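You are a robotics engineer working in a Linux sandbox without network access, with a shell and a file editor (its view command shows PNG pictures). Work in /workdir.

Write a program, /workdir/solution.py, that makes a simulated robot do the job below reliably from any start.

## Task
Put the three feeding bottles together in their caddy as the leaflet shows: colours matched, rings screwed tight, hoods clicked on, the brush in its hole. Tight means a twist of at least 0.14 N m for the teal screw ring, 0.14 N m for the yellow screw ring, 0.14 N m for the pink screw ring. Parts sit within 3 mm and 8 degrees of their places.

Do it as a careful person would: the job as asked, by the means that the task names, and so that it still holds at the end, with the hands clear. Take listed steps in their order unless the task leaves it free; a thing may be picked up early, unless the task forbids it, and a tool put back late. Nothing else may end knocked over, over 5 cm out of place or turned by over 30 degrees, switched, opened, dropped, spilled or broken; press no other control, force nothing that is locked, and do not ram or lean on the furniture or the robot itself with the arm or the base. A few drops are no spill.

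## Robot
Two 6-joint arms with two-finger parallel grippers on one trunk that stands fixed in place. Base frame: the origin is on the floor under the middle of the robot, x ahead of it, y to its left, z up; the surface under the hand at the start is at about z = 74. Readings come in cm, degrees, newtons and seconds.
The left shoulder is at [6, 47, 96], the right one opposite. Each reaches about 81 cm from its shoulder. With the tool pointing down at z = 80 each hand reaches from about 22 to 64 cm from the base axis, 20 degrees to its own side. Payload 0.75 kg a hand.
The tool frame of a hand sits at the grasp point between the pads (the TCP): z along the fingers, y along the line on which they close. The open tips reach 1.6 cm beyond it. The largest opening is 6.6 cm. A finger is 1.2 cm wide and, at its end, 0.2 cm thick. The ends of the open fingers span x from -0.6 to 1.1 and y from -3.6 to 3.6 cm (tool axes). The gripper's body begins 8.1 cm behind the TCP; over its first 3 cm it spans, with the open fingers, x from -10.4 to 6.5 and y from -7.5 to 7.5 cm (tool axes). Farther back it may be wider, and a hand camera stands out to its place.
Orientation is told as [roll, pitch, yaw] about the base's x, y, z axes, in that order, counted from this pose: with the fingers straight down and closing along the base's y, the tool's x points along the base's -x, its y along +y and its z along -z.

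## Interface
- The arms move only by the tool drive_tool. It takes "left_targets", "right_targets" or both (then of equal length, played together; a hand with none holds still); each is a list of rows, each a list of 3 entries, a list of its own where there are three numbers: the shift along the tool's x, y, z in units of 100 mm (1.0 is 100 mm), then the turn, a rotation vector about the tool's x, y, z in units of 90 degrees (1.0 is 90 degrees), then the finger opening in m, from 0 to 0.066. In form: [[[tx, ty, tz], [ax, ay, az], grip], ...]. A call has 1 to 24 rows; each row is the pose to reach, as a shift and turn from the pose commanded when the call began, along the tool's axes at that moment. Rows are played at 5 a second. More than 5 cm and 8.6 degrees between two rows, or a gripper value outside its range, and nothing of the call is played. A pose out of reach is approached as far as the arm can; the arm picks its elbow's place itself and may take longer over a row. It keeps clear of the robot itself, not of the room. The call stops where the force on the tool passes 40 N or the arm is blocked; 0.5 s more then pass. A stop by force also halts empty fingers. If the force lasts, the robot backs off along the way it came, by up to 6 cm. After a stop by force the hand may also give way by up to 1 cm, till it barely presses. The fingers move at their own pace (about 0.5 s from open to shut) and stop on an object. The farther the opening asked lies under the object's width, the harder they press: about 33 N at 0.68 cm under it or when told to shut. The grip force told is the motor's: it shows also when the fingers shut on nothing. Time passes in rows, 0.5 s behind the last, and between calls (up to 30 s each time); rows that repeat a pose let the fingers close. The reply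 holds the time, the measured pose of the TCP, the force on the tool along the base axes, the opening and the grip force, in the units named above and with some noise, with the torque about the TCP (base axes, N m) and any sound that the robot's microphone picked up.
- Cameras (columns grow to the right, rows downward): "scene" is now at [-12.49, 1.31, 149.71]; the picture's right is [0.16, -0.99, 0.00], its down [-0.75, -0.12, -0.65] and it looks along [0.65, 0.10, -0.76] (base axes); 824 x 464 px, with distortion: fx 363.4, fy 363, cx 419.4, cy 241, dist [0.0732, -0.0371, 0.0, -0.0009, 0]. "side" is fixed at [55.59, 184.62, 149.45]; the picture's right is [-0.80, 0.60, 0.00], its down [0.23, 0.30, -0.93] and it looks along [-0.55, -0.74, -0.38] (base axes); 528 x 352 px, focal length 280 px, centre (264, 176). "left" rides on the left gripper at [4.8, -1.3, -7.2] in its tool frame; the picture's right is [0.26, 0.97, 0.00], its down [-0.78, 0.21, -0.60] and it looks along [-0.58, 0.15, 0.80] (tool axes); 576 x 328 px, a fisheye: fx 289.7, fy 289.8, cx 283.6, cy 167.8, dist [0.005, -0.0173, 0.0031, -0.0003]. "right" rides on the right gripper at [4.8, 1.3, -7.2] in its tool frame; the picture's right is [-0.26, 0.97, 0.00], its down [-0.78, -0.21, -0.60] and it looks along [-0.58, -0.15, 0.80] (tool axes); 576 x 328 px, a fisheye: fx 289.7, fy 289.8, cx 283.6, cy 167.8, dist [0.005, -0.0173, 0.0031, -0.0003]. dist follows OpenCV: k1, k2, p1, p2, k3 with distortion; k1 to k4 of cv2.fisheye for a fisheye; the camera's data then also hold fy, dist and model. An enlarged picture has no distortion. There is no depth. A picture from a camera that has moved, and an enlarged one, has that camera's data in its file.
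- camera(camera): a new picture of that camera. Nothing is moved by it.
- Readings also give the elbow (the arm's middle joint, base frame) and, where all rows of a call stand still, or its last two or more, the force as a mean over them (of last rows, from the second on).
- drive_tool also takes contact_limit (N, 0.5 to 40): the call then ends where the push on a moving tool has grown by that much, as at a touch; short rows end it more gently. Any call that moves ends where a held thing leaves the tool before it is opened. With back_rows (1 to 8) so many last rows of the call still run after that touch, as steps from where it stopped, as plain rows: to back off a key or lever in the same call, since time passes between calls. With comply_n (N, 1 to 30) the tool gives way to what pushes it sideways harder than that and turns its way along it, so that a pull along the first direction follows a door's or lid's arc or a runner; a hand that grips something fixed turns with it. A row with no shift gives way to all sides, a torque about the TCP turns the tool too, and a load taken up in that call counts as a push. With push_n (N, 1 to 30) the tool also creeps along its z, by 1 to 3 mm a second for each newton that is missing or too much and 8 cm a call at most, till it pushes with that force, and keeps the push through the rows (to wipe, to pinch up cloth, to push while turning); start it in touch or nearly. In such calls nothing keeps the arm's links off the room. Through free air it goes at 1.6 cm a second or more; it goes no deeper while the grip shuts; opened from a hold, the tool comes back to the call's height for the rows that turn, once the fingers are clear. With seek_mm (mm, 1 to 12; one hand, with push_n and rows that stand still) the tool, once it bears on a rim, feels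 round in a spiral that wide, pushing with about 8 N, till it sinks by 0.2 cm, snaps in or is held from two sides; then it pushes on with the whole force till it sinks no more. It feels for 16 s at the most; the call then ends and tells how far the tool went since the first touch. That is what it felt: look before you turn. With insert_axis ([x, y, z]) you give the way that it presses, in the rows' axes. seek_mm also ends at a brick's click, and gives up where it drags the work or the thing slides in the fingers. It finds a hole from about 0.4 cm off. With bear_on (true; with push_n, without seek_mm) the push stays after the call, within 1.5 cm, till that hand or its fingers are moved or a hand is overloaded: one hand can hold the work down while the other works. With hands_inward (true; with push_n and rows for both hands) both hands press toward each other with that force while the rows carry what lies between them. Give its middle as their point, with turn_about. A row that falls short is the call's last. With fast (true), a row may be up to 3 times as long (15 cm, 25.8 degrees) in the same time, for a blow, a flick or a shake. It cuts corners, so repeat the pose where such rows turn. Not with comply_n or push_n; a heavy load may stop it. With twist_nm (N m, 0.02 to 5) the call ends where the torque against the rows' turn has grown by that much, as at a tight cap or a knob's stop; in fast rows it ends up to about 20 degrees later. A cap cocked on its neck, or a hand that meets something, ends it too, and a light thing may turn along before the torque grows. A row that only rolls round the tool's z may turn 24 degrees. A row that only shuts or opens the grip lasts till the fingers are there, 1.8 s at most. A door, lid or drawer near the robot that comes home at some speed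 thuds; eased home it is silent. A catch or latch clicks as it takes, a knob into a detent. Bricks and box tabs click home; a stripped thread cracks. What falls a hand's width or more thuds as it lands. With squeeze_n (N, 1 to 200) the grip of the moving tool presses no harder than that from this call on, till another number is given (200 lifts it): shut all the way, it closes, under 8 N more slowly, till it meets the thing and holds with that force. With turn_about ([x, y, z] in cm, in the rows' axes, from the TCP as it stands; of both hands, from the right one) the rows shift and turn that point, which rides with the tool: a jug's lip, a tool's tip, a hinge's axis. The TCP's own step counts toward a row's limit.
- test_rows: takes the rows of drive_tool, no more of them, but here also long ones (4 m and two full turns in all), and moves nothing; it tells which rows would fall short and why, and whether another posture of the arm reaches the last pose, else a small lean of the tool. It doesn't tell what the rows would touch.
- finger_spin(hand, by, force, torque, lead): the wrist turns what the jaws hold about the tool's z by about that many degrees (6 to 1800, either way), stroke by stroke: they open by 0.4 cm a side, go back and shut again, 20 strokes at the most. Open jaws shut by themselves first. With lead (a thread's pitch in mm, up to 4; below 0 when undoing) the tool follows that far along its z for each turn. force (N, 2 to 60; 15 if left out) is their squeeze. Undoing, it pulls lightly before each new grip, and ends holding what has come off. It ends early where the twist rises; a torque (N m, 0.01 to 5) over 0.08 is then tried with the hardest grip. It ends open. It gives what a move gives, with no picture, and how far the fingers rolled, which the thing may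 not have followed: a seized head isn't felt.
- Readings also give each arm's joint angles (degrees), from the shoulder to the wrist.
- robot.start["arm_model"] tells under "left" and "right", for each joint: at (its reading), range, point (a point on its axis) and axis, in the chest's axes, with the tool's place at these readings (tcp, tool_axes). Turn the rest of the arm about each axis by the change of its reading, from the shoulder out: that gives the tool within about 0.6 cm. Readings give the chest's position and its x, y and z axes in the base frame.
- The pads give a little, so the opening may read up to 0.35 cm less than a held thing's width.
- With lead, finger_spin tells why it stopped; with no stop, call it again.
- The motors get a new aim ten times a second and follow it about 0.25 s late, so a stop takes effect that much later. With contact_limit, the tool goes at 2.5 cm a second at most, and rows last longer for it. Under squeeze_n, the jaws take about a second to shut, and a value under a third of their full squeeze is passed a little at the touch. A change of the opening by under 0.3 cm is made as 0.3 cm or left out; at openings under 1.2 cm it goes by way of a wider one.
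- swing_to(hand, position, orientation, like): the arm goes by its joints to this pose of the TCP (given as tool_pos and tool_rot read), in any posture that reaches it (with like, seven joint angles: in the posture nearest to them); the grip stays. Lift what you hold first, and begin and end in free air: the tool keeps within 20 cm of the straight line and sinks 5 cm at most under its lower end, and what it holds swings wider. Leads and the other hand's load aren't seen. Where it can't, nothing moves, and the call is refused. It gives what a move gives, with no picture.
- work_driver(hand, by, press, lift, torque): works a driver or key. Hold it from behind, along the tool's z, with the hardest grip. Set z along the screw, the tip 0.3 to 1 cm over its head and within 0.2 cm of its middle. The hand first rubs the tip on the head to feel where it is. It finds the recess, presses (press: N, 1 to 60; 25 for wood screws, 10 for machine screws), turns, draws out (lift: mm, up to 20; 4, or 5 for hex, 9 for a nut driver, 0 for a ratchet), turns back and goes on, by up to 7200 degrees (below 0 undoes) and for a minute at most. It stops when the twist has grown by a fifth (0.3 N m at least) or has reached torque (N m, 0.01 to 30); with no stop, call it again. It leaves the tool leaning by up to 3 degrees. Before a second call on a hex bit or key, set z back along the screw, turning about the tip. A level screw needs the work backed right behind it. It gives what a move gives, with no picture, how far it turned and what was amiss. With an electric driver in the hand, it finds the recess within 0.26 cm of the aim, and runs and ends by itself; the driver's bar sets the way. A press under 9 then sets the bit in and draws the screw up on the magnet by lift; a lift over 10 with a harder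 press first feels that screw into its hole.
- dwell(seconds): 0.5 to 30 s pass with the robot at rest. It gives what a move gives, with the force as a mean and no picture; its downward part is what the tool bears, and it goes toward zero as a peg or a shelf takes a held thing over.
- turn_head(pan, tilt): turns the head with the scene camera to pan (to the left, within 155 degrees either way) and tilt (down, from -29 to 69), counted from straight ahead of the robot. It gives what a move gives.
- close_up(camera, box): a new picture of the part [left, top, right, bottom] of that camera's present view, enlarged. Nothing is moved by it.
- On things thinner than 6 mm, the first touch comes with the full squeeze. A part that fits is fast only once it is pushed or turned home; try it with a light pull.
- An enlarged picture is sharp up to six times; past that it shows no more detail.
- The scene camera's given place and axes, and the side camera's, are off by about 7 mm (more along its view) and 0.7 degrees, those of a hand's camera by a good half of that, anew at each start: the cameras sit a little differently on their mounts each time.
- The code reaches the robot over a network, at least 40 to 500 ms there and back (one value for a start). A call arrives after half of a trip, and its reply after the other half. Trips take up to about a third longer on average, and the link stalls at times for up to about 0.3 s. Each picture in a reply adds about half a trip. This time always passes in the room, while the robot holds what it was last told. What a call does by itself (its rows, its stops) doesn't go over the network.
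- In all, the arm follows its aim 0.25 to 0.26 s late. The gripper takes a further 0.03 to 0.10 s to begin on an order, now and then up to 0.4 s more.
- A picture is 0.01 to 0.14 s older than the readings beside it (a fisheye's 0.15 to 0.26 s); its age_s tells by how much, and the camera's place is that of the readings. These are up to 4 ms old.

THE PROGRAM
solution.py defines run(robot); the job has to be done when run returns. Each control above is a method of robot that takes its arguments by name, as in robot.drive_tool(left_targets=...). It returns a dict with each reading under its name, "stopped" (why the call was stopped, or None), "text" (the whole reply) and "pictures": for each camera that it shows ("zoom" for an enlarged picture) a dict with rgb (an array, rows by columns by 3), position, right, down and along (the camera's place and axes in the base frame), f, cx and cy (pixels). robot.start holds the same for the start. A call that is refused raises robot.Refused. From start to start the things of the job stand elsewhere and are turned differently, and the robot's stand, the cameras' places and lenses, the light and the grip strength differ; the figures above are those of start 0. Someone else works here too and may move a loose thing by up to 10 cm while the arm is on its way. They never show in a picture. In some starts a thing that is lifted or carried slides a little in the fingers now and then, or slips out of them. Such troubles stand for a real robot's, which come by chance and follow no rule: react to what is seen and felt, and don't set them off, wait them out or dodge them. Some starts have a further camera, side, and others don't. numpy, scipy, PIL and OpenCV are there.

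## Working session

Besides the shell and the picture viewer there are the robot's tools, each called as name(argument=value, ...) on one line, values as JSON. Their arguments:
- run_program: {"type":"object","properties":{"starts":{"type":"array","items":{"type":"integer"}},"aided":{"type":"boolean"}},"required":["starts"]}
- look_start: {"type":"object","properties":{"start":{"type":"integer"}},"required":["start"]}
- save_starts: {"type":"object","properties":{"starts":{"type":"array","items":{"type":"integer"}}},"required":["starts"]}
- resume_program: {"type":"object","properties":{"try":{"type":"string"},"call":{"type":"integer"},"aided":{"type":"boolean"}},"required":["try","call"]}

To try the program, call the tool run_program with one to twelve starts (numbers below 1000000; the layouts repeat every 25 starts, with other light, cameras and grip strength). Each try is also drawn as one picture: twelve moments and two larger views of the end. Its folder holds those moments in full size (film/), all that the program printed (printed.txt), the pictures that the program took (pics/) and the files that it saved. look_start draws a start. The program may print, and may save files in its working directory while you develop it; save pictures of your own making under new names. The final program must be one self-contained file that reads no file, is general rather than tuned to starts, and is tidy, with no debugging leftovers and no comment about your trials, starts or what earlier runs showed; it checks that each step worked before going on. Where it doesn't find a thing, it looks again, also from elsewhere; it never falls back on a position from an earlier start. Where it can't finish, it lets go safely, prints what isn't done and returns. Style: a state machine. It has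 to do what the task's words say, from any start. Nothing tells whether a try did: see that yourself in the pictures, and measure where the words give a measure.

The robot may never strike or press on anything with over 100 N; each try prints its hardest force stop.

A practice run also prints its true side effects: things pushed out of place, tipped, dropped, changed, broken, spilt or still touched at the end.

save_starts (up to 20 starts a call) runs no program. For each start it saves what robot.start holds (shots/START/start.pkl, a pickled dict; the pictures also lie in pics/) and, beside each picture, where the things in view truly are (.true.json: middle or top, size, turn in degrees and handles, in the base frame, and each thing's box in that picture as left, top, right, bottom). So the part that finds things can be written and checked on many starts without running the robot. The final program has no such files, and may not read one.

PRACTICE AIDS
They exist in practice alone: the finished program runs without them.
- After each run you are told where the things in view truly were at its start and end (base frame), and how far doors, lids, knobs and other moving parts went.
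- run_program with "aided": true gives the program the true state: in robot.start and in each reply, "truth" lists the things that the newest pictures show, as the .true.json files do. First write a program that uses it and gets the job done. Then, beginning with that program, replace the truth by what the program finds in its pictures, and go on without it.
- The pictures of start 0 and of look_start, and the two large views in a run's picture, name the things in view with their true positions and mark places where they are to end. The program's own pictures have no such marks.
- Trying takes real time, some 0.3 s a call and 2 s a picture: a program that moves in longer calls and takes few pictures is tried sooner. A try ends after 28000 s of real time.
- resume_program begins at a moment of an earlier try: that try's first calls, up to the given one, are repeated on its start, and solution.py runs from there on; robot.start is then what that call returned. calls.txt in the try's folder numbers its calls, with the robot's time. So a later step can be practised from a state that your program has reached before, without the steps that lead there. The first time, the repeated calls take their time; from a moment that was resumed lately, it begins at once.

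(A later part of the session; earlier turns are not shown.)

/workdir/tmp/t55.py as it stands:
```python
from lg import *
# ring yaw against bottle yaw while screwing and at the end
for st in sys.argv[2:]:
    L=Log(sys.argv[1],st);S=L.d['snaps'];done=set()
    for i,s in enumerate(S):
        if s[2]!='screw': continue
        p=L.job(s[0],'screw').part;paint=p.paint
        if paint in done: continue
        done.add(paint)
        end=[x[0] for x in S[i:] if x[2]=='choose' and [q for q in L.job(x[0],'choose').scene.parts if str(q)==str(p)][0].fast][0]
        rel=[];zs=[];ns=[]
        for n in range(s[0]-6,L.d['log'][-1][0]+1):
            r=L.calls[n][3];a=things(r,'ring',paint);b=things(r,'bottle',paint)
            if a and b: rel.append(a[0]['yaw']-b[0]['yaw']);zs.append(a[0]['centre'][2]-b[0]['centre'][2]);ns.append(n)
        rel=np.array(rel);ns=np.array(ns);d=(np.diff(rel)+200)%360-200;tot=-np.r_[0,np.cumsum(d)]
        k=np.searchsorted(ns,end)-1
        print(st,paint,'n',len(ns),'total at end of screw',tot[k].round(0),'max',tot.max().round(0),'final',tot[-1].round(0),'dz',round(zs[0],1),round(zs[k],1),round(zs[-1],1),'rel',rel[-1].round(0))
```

```bash
cd /workdir; ls; wc -l src/*.py; cat runs/027_start90/notes.txt | head -150
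```

```text
build.py
pics
runs
shots
solution.py
src
start0
tmp
   127 src/a_geom.py
   215 src/b_arm.py
   348 src/c_view.py
   217 src/d_parts.py
   353 src/e_scene.py
   266 src/f_plan.py
   648 src/g_job.py
    23 src/x_base.py
    23 src/x_body.py
    20 src/x_brush.py
    82 src/x_dev.py
    72 src/x_gather.py
    20 src/x_noise.py
     2 src/x_par.py
    24 src/x_screw.py
    13 src/x_teat.py
    50 src/x_wob.py
  2503 total
[0 0s] STATE begin 
[2 4s] STATE find_caddy 
[96 191s] STATE survey 
[145 268s] lost []
[145 268s] STATE choose 
[145 268s] move teal ring right 40 0 5.16 hole None [37.21  2.95 75.15]
[145 268s] STATE inspect teal ring
[149 308s] other way up 0.54 against 0.88
[149 308s] follow teal ring [63.51 -4.88 75.16] [ 0.01 -0.02  1.  ] moved [ 0.19  0.19 -0.04] share 0.88 cover 0.98 sight 0.95
[153 316s] follow teal ring [63.44 -5.13 75.28] [ 0.02 -0.    1.  ] moved [-0.05 -0.23  0.12] share 0.66 cover 0.93 sight 0.89
[153 316s] STATE take teal ring
[156 318s] follow teal ring [63.44 -5.13 75.26] [0.02 0.   1.  ] moved [ 0.    0.01 -0.01] share 0.59 cover 0.93 sight 0.84
[162 326s] gripped 5.04 of 5.16 [0.06 0.   0.42]
[165 329s] in hand [1.47 0.03 2.44] [-0.63  0.01 -0.78] moved [-0.01  0.03  0.  ] 1.5 share 0.83 gap 5.04
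[165 329s] STATE carry teal ring
[168 336s] in hand [1.48 0.05 2.44] [-0.63  0.   -0.78] moved [ 0.01  0.01 -0.  ] 0.2 share 0.89 gap 5.04
[168 336s] STATE set_down teal ring
[173 343s] other way up 0.60 against 0.97
[173 343s] follow teal ring [37.08  3.04 75.15] [-0.01  0.    1.  ] moved [-0.11 -0.   -0.05] share 0.97 cover 0.99 sight 0.95
[173 343s] STATE choose teal ring
[173 343s] move teal bottle left 35 0 5.4 hole 0 [54.17 10.54 75.85]
[173 343s] STATE inspect teal bottle
[178 359s] follow teal bottle [32.56 34.27 74.79] [-0.    0.01  1.  ] moved [ 0.11  0.39 -0.34] share 0.95 cover 0.99 sight 1.00
[181 364s] follow teal bottle [32.41 34.04 75.12] [-0.01 -0.01  1.  ] moved [-0.17 -0.27  0.33] share 0.68 cover 0.92 sight 1.00
[181 364s] STATE take teal bottle
[184 367s] follow teal bottle [32.36 34.   75.16] [-0.01 -0.01  1.  ] moved [-0.03 -0.04  0.04] share 0.64 cover 0.93 sight 0.99
[189 373s] gripped 5.25 of 5.4 [-0.03  0.07  0.11]
[192 376s] in hand [4.03 0.13 5.64] [-0.56 -0.01 -0.83] moved [0.06 0.13 0.11] 0.7 share 0.73 gap 5.25
[192 376s] STATE carry teal bottle
[196 388s] caddy? 99 [ 0.04 -0.05 -0.05]
[199 391s] in hand [3.95 0.15 5.57] [-0.55 -0.01 -0.83] moved [-0.08  0.02 -0.07] 0.8 share 0.72 gap 5.25
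[199 391s] STATE insert teal bottle
[200 394s] line up [ 0.01 -0.06  0.01] -0.006773166103911876 0.1478907789331893
[201 395s] peck 1.5 miss 0 lag 0.01 [0.01 0.09 1.51] [0.9, -1.6, 3.0]
[202 397s] peck -0.2 miss 0 lag 0.26 [0.09 0.03 0.26] [-3.6, 3.6, 6.8]
[202 397s] STATE release teal bottle
[206 402s] in place? teal bottle [ 0.11 -0.05  0.09] across 0.15 tilt 0.0 share 0.55 cover 0.95 sight 0.63
[206 402s] STATE choose teal bottle
[206 402s] move yellow bottle left 25 0 5.4 hole 1 [54.25  1.99 75.7 ]
[206 402s] STATE inspect yellow bottle
[210 412s] follow yellow bottle [59.28 26.82 75.01] [-0.   -0.04  1.  ] moved [ 0.01 -0.46 -0.18] share 0.82 cover 0.98 sight 1.00
[213 417s] follow yellow bottle [59.28 27.15 75.24] [-0. -0.  1.] moved [-0.    0.42  0.24] share 0.77 cover 0.94 sight 1.00
[213 417s] STATE take yellow bottle
[216 420s] follow yellow bottle [59.29 27.14 75.24] [-0. -0.  1.] moved [ 0.01 -0.01 -0.  ] share 0.78 cover 0.97 sight 1.00
[222 427s] gripped 5.28 of 5.4 [-0.04  0.   -0.07]
[225 430s] in hand [3.09 0.06 6.11] [-0.43 -0.   -0.9 ] moved [0.18 0.06 0.14] 0.3 share 0.76 gap 5.28
[225 430s] STATE carry yellow bottle
[228 435s] caddy? 110 [ 0.02 -0.02  0.11]
[231 440s] in hand [3.02 0.08 6.1 ] [-0.41 -0.01 -0.91] moved [-0.07  0.02 -0.01] 0.8 share 0.73 gap 5.28
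[231 440s] STATE insert yellow bottle
[232 443s] line up [0.18 0.03 0.09] -0.08550331615582252 0.39627217552631294
[233 445s] line up [-0.08 -0.02  0.02] -0.02399156485751064 0.4444819743757039
[234 446s] peck 1.5 miss 0 lag -0.20 [0.04 0.07 1.3 ] [-9.6, 7.9, 1.4]
[235 448s] peck -0.2 miss 0 lag 0.27 [0.17 0.02 0.27] [1.5, -0.6, 8.1]
[235 448s] STATE release yellow bottle
[239 453s] in place? yellow bottle [ 0.11 -0.06  0.13] across 0.17 tilt 0.5 share 0.59 cover 0.96 sight 0.56
[239 453s] STATE choose yellow bottle
[239 453s] move pink bottle right 35 0 5.4 hole 2 [54.31 -6.52 75.7 ]
[239 453s] STATE inspect pink bottle
[245 468s] follow pink bottle [40.33 10.05 75.11] [ 0.   -0.02  1.  ] moved [-0.07  0.35 -0.1 ] share 0.91 cover 0.99 sight 1.00
[248 474s] follow pink bottle [40.42  9.68 75.28] [-0.   -0.01  1.  ] moved [ 0.08 -0.35  0.17] share 0.70 cover 0.93 sight 1.00
[248 474s] STATE take pink bottle
[251 477s] follow pink bottle [40.42  9.69 75.28] [-0.   -0.01  1.  ] moved [-0.    0.   -0.01] share 0.75 cover 0.97 sight 1.00
[255 482s] gripped 5.28 of 5.4 [ 0.    0.02 -0.2 ]
[258 485s] in hand [3.82 0.06 5.36] [-0.58 -0.   -0.81] moved [-0.01  0.06  0.11] 0.7 share 0.82 gap 5.28
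[258 485s] STATE carry pink bottle
[261 489s] caddy? 120 [-0.    0.01  0.16]
[264 492s] in hand [3.81 0.06 5.36] [-0.58 -0.   -0.81] moved [-0.01  0.   -0.01] 0.1 share 0.78 gap 5.28
[264 492s] STATE insert pink bottle
[265 495s] line up [ 0.05  0.01 -0.01] 0.0074431839661741606 0.3524089954069702
[266 496s] peck 1.5 miss 0 lag 0.02 [-0.09 -0.    1.52] [-1.3, -0.8, 2.5]
[267 498s] peck -0.2 miss 0 lag 0.24 [0.04 0.12 0.24] [-1.0, -1.0, 6.0]
[267 498s] STATE release pink bottle
[271 503s] in place? pink bottle [0.16 0.13 0.21] across 0.29 tilt 0.7 share 0.60 cover 0.96 sight 0.68
[271 503s] STATE choose pink bottle
[271 503s] STATE review pink bottle
[278 517s] caddy [array([-0.03,  0.03,  0.08]), array([-0.05,  0.08,  0.05])]
[278 517s] in place? teal bottle [ 0.11 -0.14  0.16] across 0.23 tilt 1.4 share 0.25 cover 0.95 sight 1.15
[278 517s] in place? yellow bottle [0.04 0.1  0.17] across 0.20 tilt 2.5 share 0.38 cover 0.90 sight 1.08
[278 517s] in place? pink bottle [-0.05  0.03  0.22] across 0.12 tilt 2.8 share 0.37 cover 0.96 sight 1.13
[278 517s] STATE choose pink bottle
[278 517s] move purple vent left 25 0 2.1 hole 0 [54.19 10.54 80.3 ]
[278 517s] STATE inspect purple vent
[282 527s] follow purple vent [42.63 38.   74.2 ] [0.   0.01 1.  ] moved [-0.02  0.06  0.12] share 0.68 cover 0.96 sight 1.00
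[285 532s] follow purple vent [42.62 38.03 74.15] [0.   0.01 1.  ] moved [ 0.    0.05 -0.05] share 0.66 cover 0.89 sight 1.00
[285 532s] STATE take purple vent
[288 535s] follow purple vent [42.62 38.04 74.16] [0.   0.01 1.  ] moved [-0.   -0.01  0.01] share 0.66 cover 0.97 sight 1.00
[293 543s] gripped 1.96 of 2.1 [ 0.05  0.03 -0.04]
[296 546s] in hand [3.18 0.02 7.73] [-0.41  0.   -0.91] moved [-0.07  0.02  0.06] 0.4 share 0.84 gap 1.96
[296 546s] STATE carry purple vent
[300 556s] caddy? 107 [0.03 0.02 0.22]
[303 561s] in hand [3.26 0.01 7.66] [-0.42  0.   -0.91] moved [ 0.07 -0.01 -0.07] 0.4 share 0.71 gap 1.96
[303 561s] STATE insert purple vent
[304 564s] line up [ 0.17  0.06 -0.14] 0.1422501382958643 0.26035167762911504
[305 566s] line up [-0.05 -0.01  0.01] -0.006288966465206158 0.43321262776706326
[306 568s] peck 0.0 miss 0 lag 0.21 [ 0.17 -0.03  0.21] [-0.4, -0.6, 6.7]
[306 568s] STATE release purple vent
[310 573s] in place? purple vent [ 0.09 -0.03  0.08] across 0.12 tilt 0.4 share 0.77 cover 0.97 sight 0.94
[310 573s] STATE choose purple vent
[310 573s] move purple vent left 35 0 2.1 hole 1 [54.26  2.06 80.3 ]
[310 573s] STATE inspect purple vent
[313 578s] follow purple vent [68.04 30.61 74.32] [-0.01  0.    1.  ] moved [-0.05  0.12  0.12] share 0.79 cover 0.98 sight 1.00
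[316 584s] follow purple vent [68.06 30.54 74.29] [-0.01  0.    1.  ] moved [ 0.02 -0.07 -0.04] share 0.82 cover 0.98 sight 1.00
[316 584s] STATE take purple vent
[319 587s] follow purple vent [68.07 30.54 74.28] [-0.01 -0.    1.  ] moved [ 0.   -0.01 -0.01] share 0.82 cover 0.95 sight 1.00
[324 594s] gripped 1.96 of 2.1 [ 0.19 -0.01  0.12]
[327 597s] in hand [4.49 0.02 7.27] [-0.55  0.   -0.84] moved [-0.26  0.02  0.25] 2.1 share 0.89 gap 1.96
[327 597s] STATE carry purple vent
[330 604s] caddy? 102 [-0.03 -0.03  0.21]
[333 609s] in hand [ 4.62 -0.    7.16] [-0.56  0.01 -0.83] moved [ 0.13 -0.02 -0.11] 1.2 share 0.84 gap 1.96
[333 609s] STATE insert purple vent
[334 612s] line up [ 0.   -0.03 -0.15] 0.15303895789840283 0.4120874960500968
[335 614s] peck 0.0 miss 0 lag 0.19 [ 0.09 -0.1   0.19] [2.2, -1.9, 5.5]
[335 614s] STATE release purple vent
[339 619s] in place? purple vent [ 0.09 -0.08  0.11] across 0.16 tilt 0.1 share 0.75 cover 0.97 sight 0.91
[339 619s] STATE choose purple vent
[339 619s] move purple vent left 45 0 2.1 hole 2 [54.27 -6.47 80.3 ]
[339 619s] STATE inspect purple vent
[342 624s] follow purple vent [43.41 25.15 75.48] [-0.42 -0.87  0.25] moved [0.02 0.03 0.08] share 0.78 cover 0.98 sight 1.00
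[345 629s] follow purple vent [43.39 25.14 75.46] [-0.41 -0.88  0.25] moved [-0.   -0.02 -0.02] share 0.83 cover 0.99 sight 1.00
[345 629s] STATE take purple vent
[348 632s] follow purple vent [43.4  25.14 75.47] [-0.41 -0.88  0.25] moved [ 0.01 -0.    0.01] share 0.84 cover 0.99 sight 1.00
[354 640s] gripped 1.99 of 2.1 [-0.12  0.1   0.15]
[357 642s] in hand [ 5.46 -0.01  6.5 ] [-0.7   0.01 -0.72] moved [ 0.08 -0.01  0.16] 0.6 share 0.74 gap 1.99
[357 642s] STATE carry purple vent
[360 649s] caddy? 119 [0.02 0.01 0.18]
[363 654s] in hand [5.3  0.01 6.68] [-0.68  0.   -0.73] moved [-0.16  0.02  0.18] 1.5 share 0.81 gap 1.99
[363 654s] STATE insert purple vent
[364 658s] line up [ 0.08 -0.08 -0.03] 0.02834680148852442 0.21884760032732598
[365 660s] line up [0.   0.05 0.09] -0.090717527982207 0.2082875754151008
[366 661s] peck 0.0 miss 0 lag 0.18 [ 0.06 -0.1   0.18] [3.6, -4.1, 5.7]
[366 661s] STATE release purple vent
[370 666s] in place? purple vent [ 0.   -0.08  0.13] across 0.15 tilt 0.3 share 0.73 cover 0.93 sight 0.85
[370 666s] STATE choose purple vent
[370 666s] STATE review purple vent
[377 681s] caddy [array([ 0.01,  0.03, -0.17]), array([ 0.03, -0.01, -0.16])]
[377 681s] in place? purple vent [-0.    0.07  0.18] across 0.18 tilt 1.1 share 0.44 cover 0.92 sight 1.82
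[377 681s] in place? purple vent [-0.02  0.01  0.15] across 0.11 tilt 0.8 share 0.36 cover 0.92 sight 1.74
[377 681s] in place? purple vent [-0.06  0.01  0.17] across 0.12 tilt 0.4 share 0.38 cover 0.91 sight 1.79
[377 681s] STATE choose purple vent
[377 681s] move tan teat right 25 0 2.96 hole 2 [54.29 -6.45 86.8 ]
[377 681s] STATE inspect tan teat
[381 691s] follow tan teat [ 48.19 -25.07  75.18] [-0.  0.  1.] moved [-0.01  0.15  0.04] share 0.89 cover 0.97 sight 1.00
[384 696s] follow tan teat [ 48.26 -25.19  75.26] [-0.  0.  1.] moved [ 0.08 -0.12  0.07] share 0.82 cover 0.98 sight 1.00
[384 696s] STATE take tan teat
[387 698s] follow tan teat [ 48.26 -25.2   75.27] [0. 0. 1.] moved [ 0.   -0.01  0.01] share 0.78 cover 0.98 sight 1.00
[393 705s] gripped 2.73 of 2.96 [-0.05  0.15 -0.18]
[396 708s] in hand [0.69 0.04 2.25] [-0.42  0.01 -0.91] moved [-0.2   0.04  0.09] 0.8 share 0.62 gap 2.73
[396 708s] STATE carry tan teat
[400 720s] caddy? 149 [-0.01 -0.02  0.15]
```

```bash
cd /workdir/tmp; export OMP_NUM_THREADS=1 OPENBLAS_NUM_THREADS=1; python3 t55.py 27 109 110 79 80 81 83 90 91 92 96 97 98 2>&1 | tail -50
```

```text
109 teal n 607 total at end of screw 720.0 max 720.0 final 720.0 dz 7.7 5.6 5.6 rel -237.0
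109 yellow n 494 total at end of screw 719.0 max 720.0 final 720.0 dz 7.5 5.6 5.6 rel -101.0
109 pink n 309 total at end of screw 720.0 max 720.0 final 720.0 dz 7.6 5.6 5.6 rel 57.0
110 teal n 520 total at end of screw 721.0 max 721.0 final 720.0 dz 7.7 5.6 5.6 rel 91.0
110 yellow n 400 total at end of screw 720.0 max 720.0 final 720.0 dz 7.9 5.6 5.6 rel -46.0
110 pink n 259 total at end of screw 719.0 max 720.0 final 719.0 dz 7.7 5.6 5.6 rel -203.0
79 teal n 573 total at end of screw 720.0 max 720.0 final 719.0 dz 7.8 5.6 5.6 rel 47.0
79 yellow n 449 total at end of screw 721.0 max 721.0 final 721.0 dz 7.8 5.6 5.6 rel -59.0
79 pink n 302 total at end of screw 720.0 max 721.0 final 721.0 dz 7.4 5.6 5.6 rel 35.0
80 teal n 559 total at end of screw 720.0 max 720.0 final 720.0 dz 7.7 5.6 5.6 rel 73.0
80 yellow n 428 total at end of screw 720.0 max 721.0 final 721.0 dz 7.6 5.6 5.6 rel 350.0
80 pink n 291 total at end of screw 720.0 max 720.0 final 720.0 dz 7.6 5.6 5.6 rel 72.0
81 teal n 647 total at end of screw 719.0 max 720.0 final 720.0 dz 7.7 5.6 5.6 rel 81.0
81 yellow n 517 total at end of screw 720.0 max 721.0 final 720.0 dz 7.8 5.6 5.6 rel 116.0
81 pink n 359 total at end of screw 721.0 max 721.0 final 720.0 dz 7.7 5.6 5.6 rel 211.0
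83 teal n 533 total at end of screw 720.0 max 720.0 final 720.0 dz 7.7 5.6 5.6 rel -200.0
83 yellow n 412 total at end of screw 720.0 max 721.0 final 721.0 dz 7.8 5.6 5.6 rel 99.0
83 pink n 259 total at end of screw 719.0 max 719.0 final 719.0 dz 6.2 5.6 5.6 rel -148.0
Traceback (most recent call last):
  File "/workdir/tmp/t55.py", line 13, in <module>
    r=L.calls[n][3];a=things(r,'ring',paint);b=things(r,'bottle',paint)
      ~~~~~~~^^^
KeyError: 770
```

```bash
cd /workdir/tmp; export OMP_NUM_THREADS=1 OPENBLAS_NUM_THREADS=1; python3 t55.py 27 91 92 96 97 98 2>&1 | tail -50; cd ..; sed -n 150,420p runs/027_start90/notes.txt | cut -c1-170 | grep -n -i -B12 -A14 "farther\|setback\|no room" | head -170
```

```text
91 teal n 512 total at end of screw 720.0 max 720.0 final 720.0 dz 7.6 5.6 5.6 rel 63.0
91 yellow n 392 total at end of screw 720.0 max 720.0 final 720.0 dz 7.8 5.6 5.6 rel -98.0
91 pink n 258 total at end of screw 720.0 max 720.0 final 720.0 dz 7.6 5.6 5.6 rel -126.0
92 teal n 595 total at end of screw 721.0 max 721.0 final 720.0 dz 7.7 5.6 5.6 rel 124.0
92 yellow n 468 total at end of screw 720.0 max 721.0 final 720.0 dz 7.7 5.6 5.6 rel 14.0
92 pink n 351 total at end of screw 721.0 max 721.0 final 721.0 dz 7.8 5.6 5.6 rel -16.0
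96 teal n 507 total at end of screw 720.0 max 720.0 final 720.0 dz 7.7 5.6 5.6 rel 224.0
96 yellow n 417 total at end of screw 720.0 max 720.0 final 719.0 dz 7.7 5.6 5.6 rel -189.0
96 pink n 299 total at end of screw 721.0 max 721.0 final 720.0 dz 7.7 5.6 5.6 rel 216.0
97 teal n 592 total at end of screw 720.0 max 720.0 final 720.0 dz 7.8 5.6 5.6 rel -154.0
97 yellow n 434 total at end of screw 720.0 max 721.0 final 720.0 dz 7.3 5.6 5.6 rel 218.0
97 pink n 266 total at end of screw 720.0 max 721.0 final 720.0 dz 7.9 5.6 5.6 rel -43.0
98 teal n 627 total at end of screw 720.0 max 721.0 final 720.0 dz 7.8 5.6 5.6 rel -143.0
98 yellow n 499 total at end of screw 719.0 max 719.0 final 719.0 dz 7.6 5.6 5.6 rel 75.0
98 pink n 343 total at end of screw 720.0 max 720.0 final 720.0 dz 7.6 5.6 5.6 rel -232.0
1-[400 720s] caddy? 149 [-0.01 -0.02  0.15]
2:[402 724s] SETBACK the right arm was stopped: stopped in row 7 (right hand): the held thing left the tool; the commanded pose is now the measured one
3-[402 724s] STATE recover tan teat
4-[403 725s] STATE release tan teat
5-[407 731s] in place? tan teat [ 0.07  0.17 -0.04] across 0.15 tilt 0.3 share 0.88 cover 0.97 sight 1.00
6-[407 731s] STATE choose tan teat
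7-[407 731s] move tan teat left 25 0 2.96 hole 0 [54.2  10.53 86.8 ]
8-[407 731s] STATE inspect tan teat
9-[412 745s] follow tan teat [33.67 22.77 75.07] [0.04 0.03 1.  ] moved [-0.05 -0.12 -0.01] share 0.73 cover 0.92 sight 0.98
10-[415 752s] follow tan teat [33.8  22.9  75.11] [0.01 0.01 1.  ] moved [0.08 0.09 0.04] share 0.65 cover 0.96 sight 0.53
11-[415 752s] STATE take tan teat
12-[418 755s] follow tan teat [33.81 22.9  75.11] [0.01 0.01 1.  ] moved [ 0. -0. -0.] share 0.65 cover 0.99 sight 0.48
13-[423 761s] gripped 2.66 of 2.96 [ 0.12 -0.03 -0.07]
14-[426 764s] in hand [0.91 0.03 2.24] [-0.44  0.01 -0.9 ] moved [ 0.11  0.03 -0.08] 1.5 share 0.86 gap 2.66
15-[426 764s] STATE carry tan teat
16-[430 774s] caddy? 110 [ 0.01 -0.06  0.04]
17-[433 778s] in hand [0.64 0.08 2.37] [-0.14 -0.05 -0.99] moved [-0.28  0.04  0.13] 18.5 share 0.84 gap 2.66
18:[433 778s] SETBACK there is no room for the left hand at the tan teat
19-[433 778s] STATE recover tan teat
20-[434 780s] STATE set_aside tan teat
21-[437 788s] STATE set_down tan teat
22-[442 795s] follow tan teat [35.2  29.83 74.95] [-0.01 -0.    1.  ] moved [ 0.02 -0.01 -0.16] share 0.97 cover 1.00 sight 1.00
23-[442 795s] STATE choose tan teat
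24-[442 795s] move tan teat left 25 0 2.96 hole 0 [54.2  10.47 86.8 ]
25-[442 795s] STATE inspect tan teat
26-[446 804s] follow tan teat [35.06 29.66 74.91] [-0.01 -0.01  1.  ] moved [-0.14 -0.18 -0.04] share 0.90 cover 0.99 sight 1.00
27-[449 809s] follow tan teat [35.08 29.8  75.06] [-0.  0.  1.] moved [0.03 0.16 0.15] share 0.81 cover 0.98 sight 0.99
28-[449 809s] STATE take tan teat
29-[452 812s] follow tan teat [35.08 29.81 75.07] [-0.  0.  1.] moved [-0.    0.01  0.01] share 0.82 cover 0.99 sight 1.00
30-[456 817s] gripped 2.76 of 2.96 [-0.03 -0.07  0.1 ]
31-[459 820s] in hand [0.98 0.03 2.35] [-0.43  0.01 -0.9 ] moved [-0.03  0.03 -0.05] 1.1 share 0.87 gap 2.76
32-[459 820s] STATE carry tan teat
--
141-[742 1313s] stroke 26 turned 787.5 T 0.33 from 0 steps 6 None F [9.9, -10.6, 23.9] off [-0.28  0.59  0.05] 
142-[752 1327s] stroke 26 turned 832.5 T -0.01 from 0 steps 6 stopped in row 6 (left hand): the torque grew by the amount asked; the commanded pose is now the measured one F 
143-[756 1334s] screwed [ inf 0.21  inf]
144-[758 1336s] in place? yellow ring [0.07 0.05 0.1 ] across 0.13 tilt 0.2 share 0.82 cover 0.96 sight 0.77
145-[758 1336s] STATE choose yellow ring
146-[758 1336s] move pink ring right 25 0 5.16 hole 2 [54.28 -6.47 85.95]
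147-[758 1336s] STATE inspect pink ring
148-[763 1349s] other way up 0.72 against 0.93
149-[763 1349s] follow pink ring [ 31.64 -14.08  74.93] [-0.3   0.01  0.95] moved [-0.21 -0.04  0.11] share 0.93 cover 0.91 sight 1.00
150-[766 1354s] follow pink ring [ 31.67 -14.06  74.93] [-0.32  0.01  0.95] moved [ 0.    0.01 -0.01] share 0.89 cover 0.98 sight 0.99
151-[766 1354s] STATE take pink ring
152-[769 1357s] follow pink ring [ 31.68 -14.06  74.95] [-0.32  0.02  0.95] moved [-0.    0.01  0.02] share 0.90 cover 0.98 sight 0.99
153:[770 1357s] SETBACK row 1 steps farther than a row can; nothing moved
154-[770 1357s] STATE recover pink ring
155-[773 1362s] STATE search pink ring
156-[779 1374s] search pink ring True [ 31.42 -13.97  76.18] lost []
157-[779 1374s] STATE choose pink ring
158-[779 1374s] move pink ring right 35 0 5.16 hole 2 [54.28 -6.47 85.95]
159-[779 1374s] STATE inspect pink ring
160-[783 1386s] other way up 0.69 against 0.96
161-[783 1386s] follow pink ring [ 31.67 -14.03  74.91] [-0.34 -0.    0.94] moved [-0.2  -0.06  0.01] share 0.96 cover 0.97 sight 1.00
162-[788 1400s] follow pink ring [ 31.63 -14.03  74.92] [-0.31  0.    0.95] moved [-0.01  0.01  0.02] share 0.95 cover 0.98 sight 1.00
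163-[788 1400s] STATE take pink ring
164-[791 1405s] follow pink ring [ 31.62 -14.01  74.93] [-0.31 -0.    0.95] moved [-0.01  0.01  0.01] share 0.89 cover 0.98 sight 1.00
165-[797 1412s] gripped 5.04 of 5.16 [-0.03  0.06  0.16]
166-[800 1415s] in hand [1.02 0.06 2.01] [-0.58 -0.01 -0.81] moved [-0.1   0.06 -0.03] 0.8 share 0.88 gap 5.04
167-[800 1415s] STATE carry pink ring
--
180-[816 1446s] screw right 30 0 16
181-[819 1451s] caddy? 159 [0.01 0.06 0.16]
182-[827 1466s] stroke 11 turned 0 T 0.12 from 0 steps 15 None F [-7.7, -7.9, 6.5] off [-0.11  0.09 -1.07] 
183-[836 1482s] stroke 11 turned 112.5 T 0.12 from 0 steps 15 None F [-7.6, -9.3, 17.1] off [0.37 0.03 0.3 ] 
184-[845 1498s] stroke 11 turned 225.0 T 0.11 from 0 steps 15 None F [-7.6, -8.3, 17.7] off [ 0.45 -0.    0.69] 
185-[854 1514s] stroke 11 turned 337.5 T 0.14 from 0 steps 15 None F [-8.5, -10.0, 19.5] off [ 0.49 -0.02  0.99] 
186-[863 1531s] stroke 11 turned 450.0 T 0.11 from 0 steps 15 None F [-7.7, -9.4, 17.7] off [0.33 0.   0.58] 
187-[872 1547s] stroke 21 turned 562.5 T 0.14 from 0 steps 15 None F [-10.6, -11.6, 25.5] off [ 0.24 -0.1   0.44] 
188-[881 1564s] stroke 21 turned 675.0 T 0.22 from 0 steps 10 None F [-7.6, -7.2, 20.0] off [-0.14 -0.13 -0.73] 
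189-[891 1579s] stroke 26 turned 750.0 T 0.06 from 0 steps 3 stopped in row 5 (right hand): the torque grew by the amount asked; the commanded pose is now the measured one F 
190-[899 1590s] stroke 26 turned 772.5 T 0.25 from 0 steps 6 None F [12.7, 9.8, 20.9] off [-0.29 -0.28 -0.07] 
191-[905 1601s] stroke 26 turned 817.5 T 0.26 from 0 steps 6 None F [13.2, 9.2, 22.1] off [-0.32 -0.28  0.14] 
192:[912 1612s] SETBACK the right arm was stopped: stopped in row 4 (right hand): the force on the tool passed its limit at 40 N (the readings are from after the stop); the c
193-[912 1612s] STATE recover pink ring
194-[915 1617s] STATE search pink ring
195-[915 1617s] STATE review pink ring
196-[922 1632s] caddy [array([-0.03, -0.06,  0.03]), array([-0.05, -0.03,  0.03])]
197-[922 1632s] in place? teal ring [0.03 0.05 0.17] across 0.18 tilt 0.8 share 0.52 cover 0.95 sight 1.54
198-[922 1632s] in place? yellow ring [ 0.03 -0.02  0.15] across 0.13 tilt 1.5 share 0.46 cover 0.93 sight 1.53
199-[922 1632s] in place? pink ring [ 0.   -0.09  0.14] across 0.17 tilt 0.3 share 0.55 cover 0.96 sight 1.51
200-[922 1632s] STATE choose pink ring
201-[922 1632s] STATE screw pink ring
202-[922 1632s] screw right 30 0 16
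203-[926 1644s] caddy? 159 [0.02 0.07 0.17]
204-[934 1657s] stroke 26 turned 862.5 T 0.02 from 0 steps 3 stopped in row 5 (right hand): the torque grew by the amount asked; the commanded pose is now the measured one F 
205-[942 1669s] stroke 26 turned 885.0 T 0.24 from 0 steps 6 None F [12.6, 9.2, 21.0] off [-0.32 -0.36 -0.1 ] 
206-[950 1682s] stroke 26 turned 930.0 T 0.23 from 0 steps 6 None F [12.6, 8.8, 22.7] off [-0.25 -0.32  0.08] 
```

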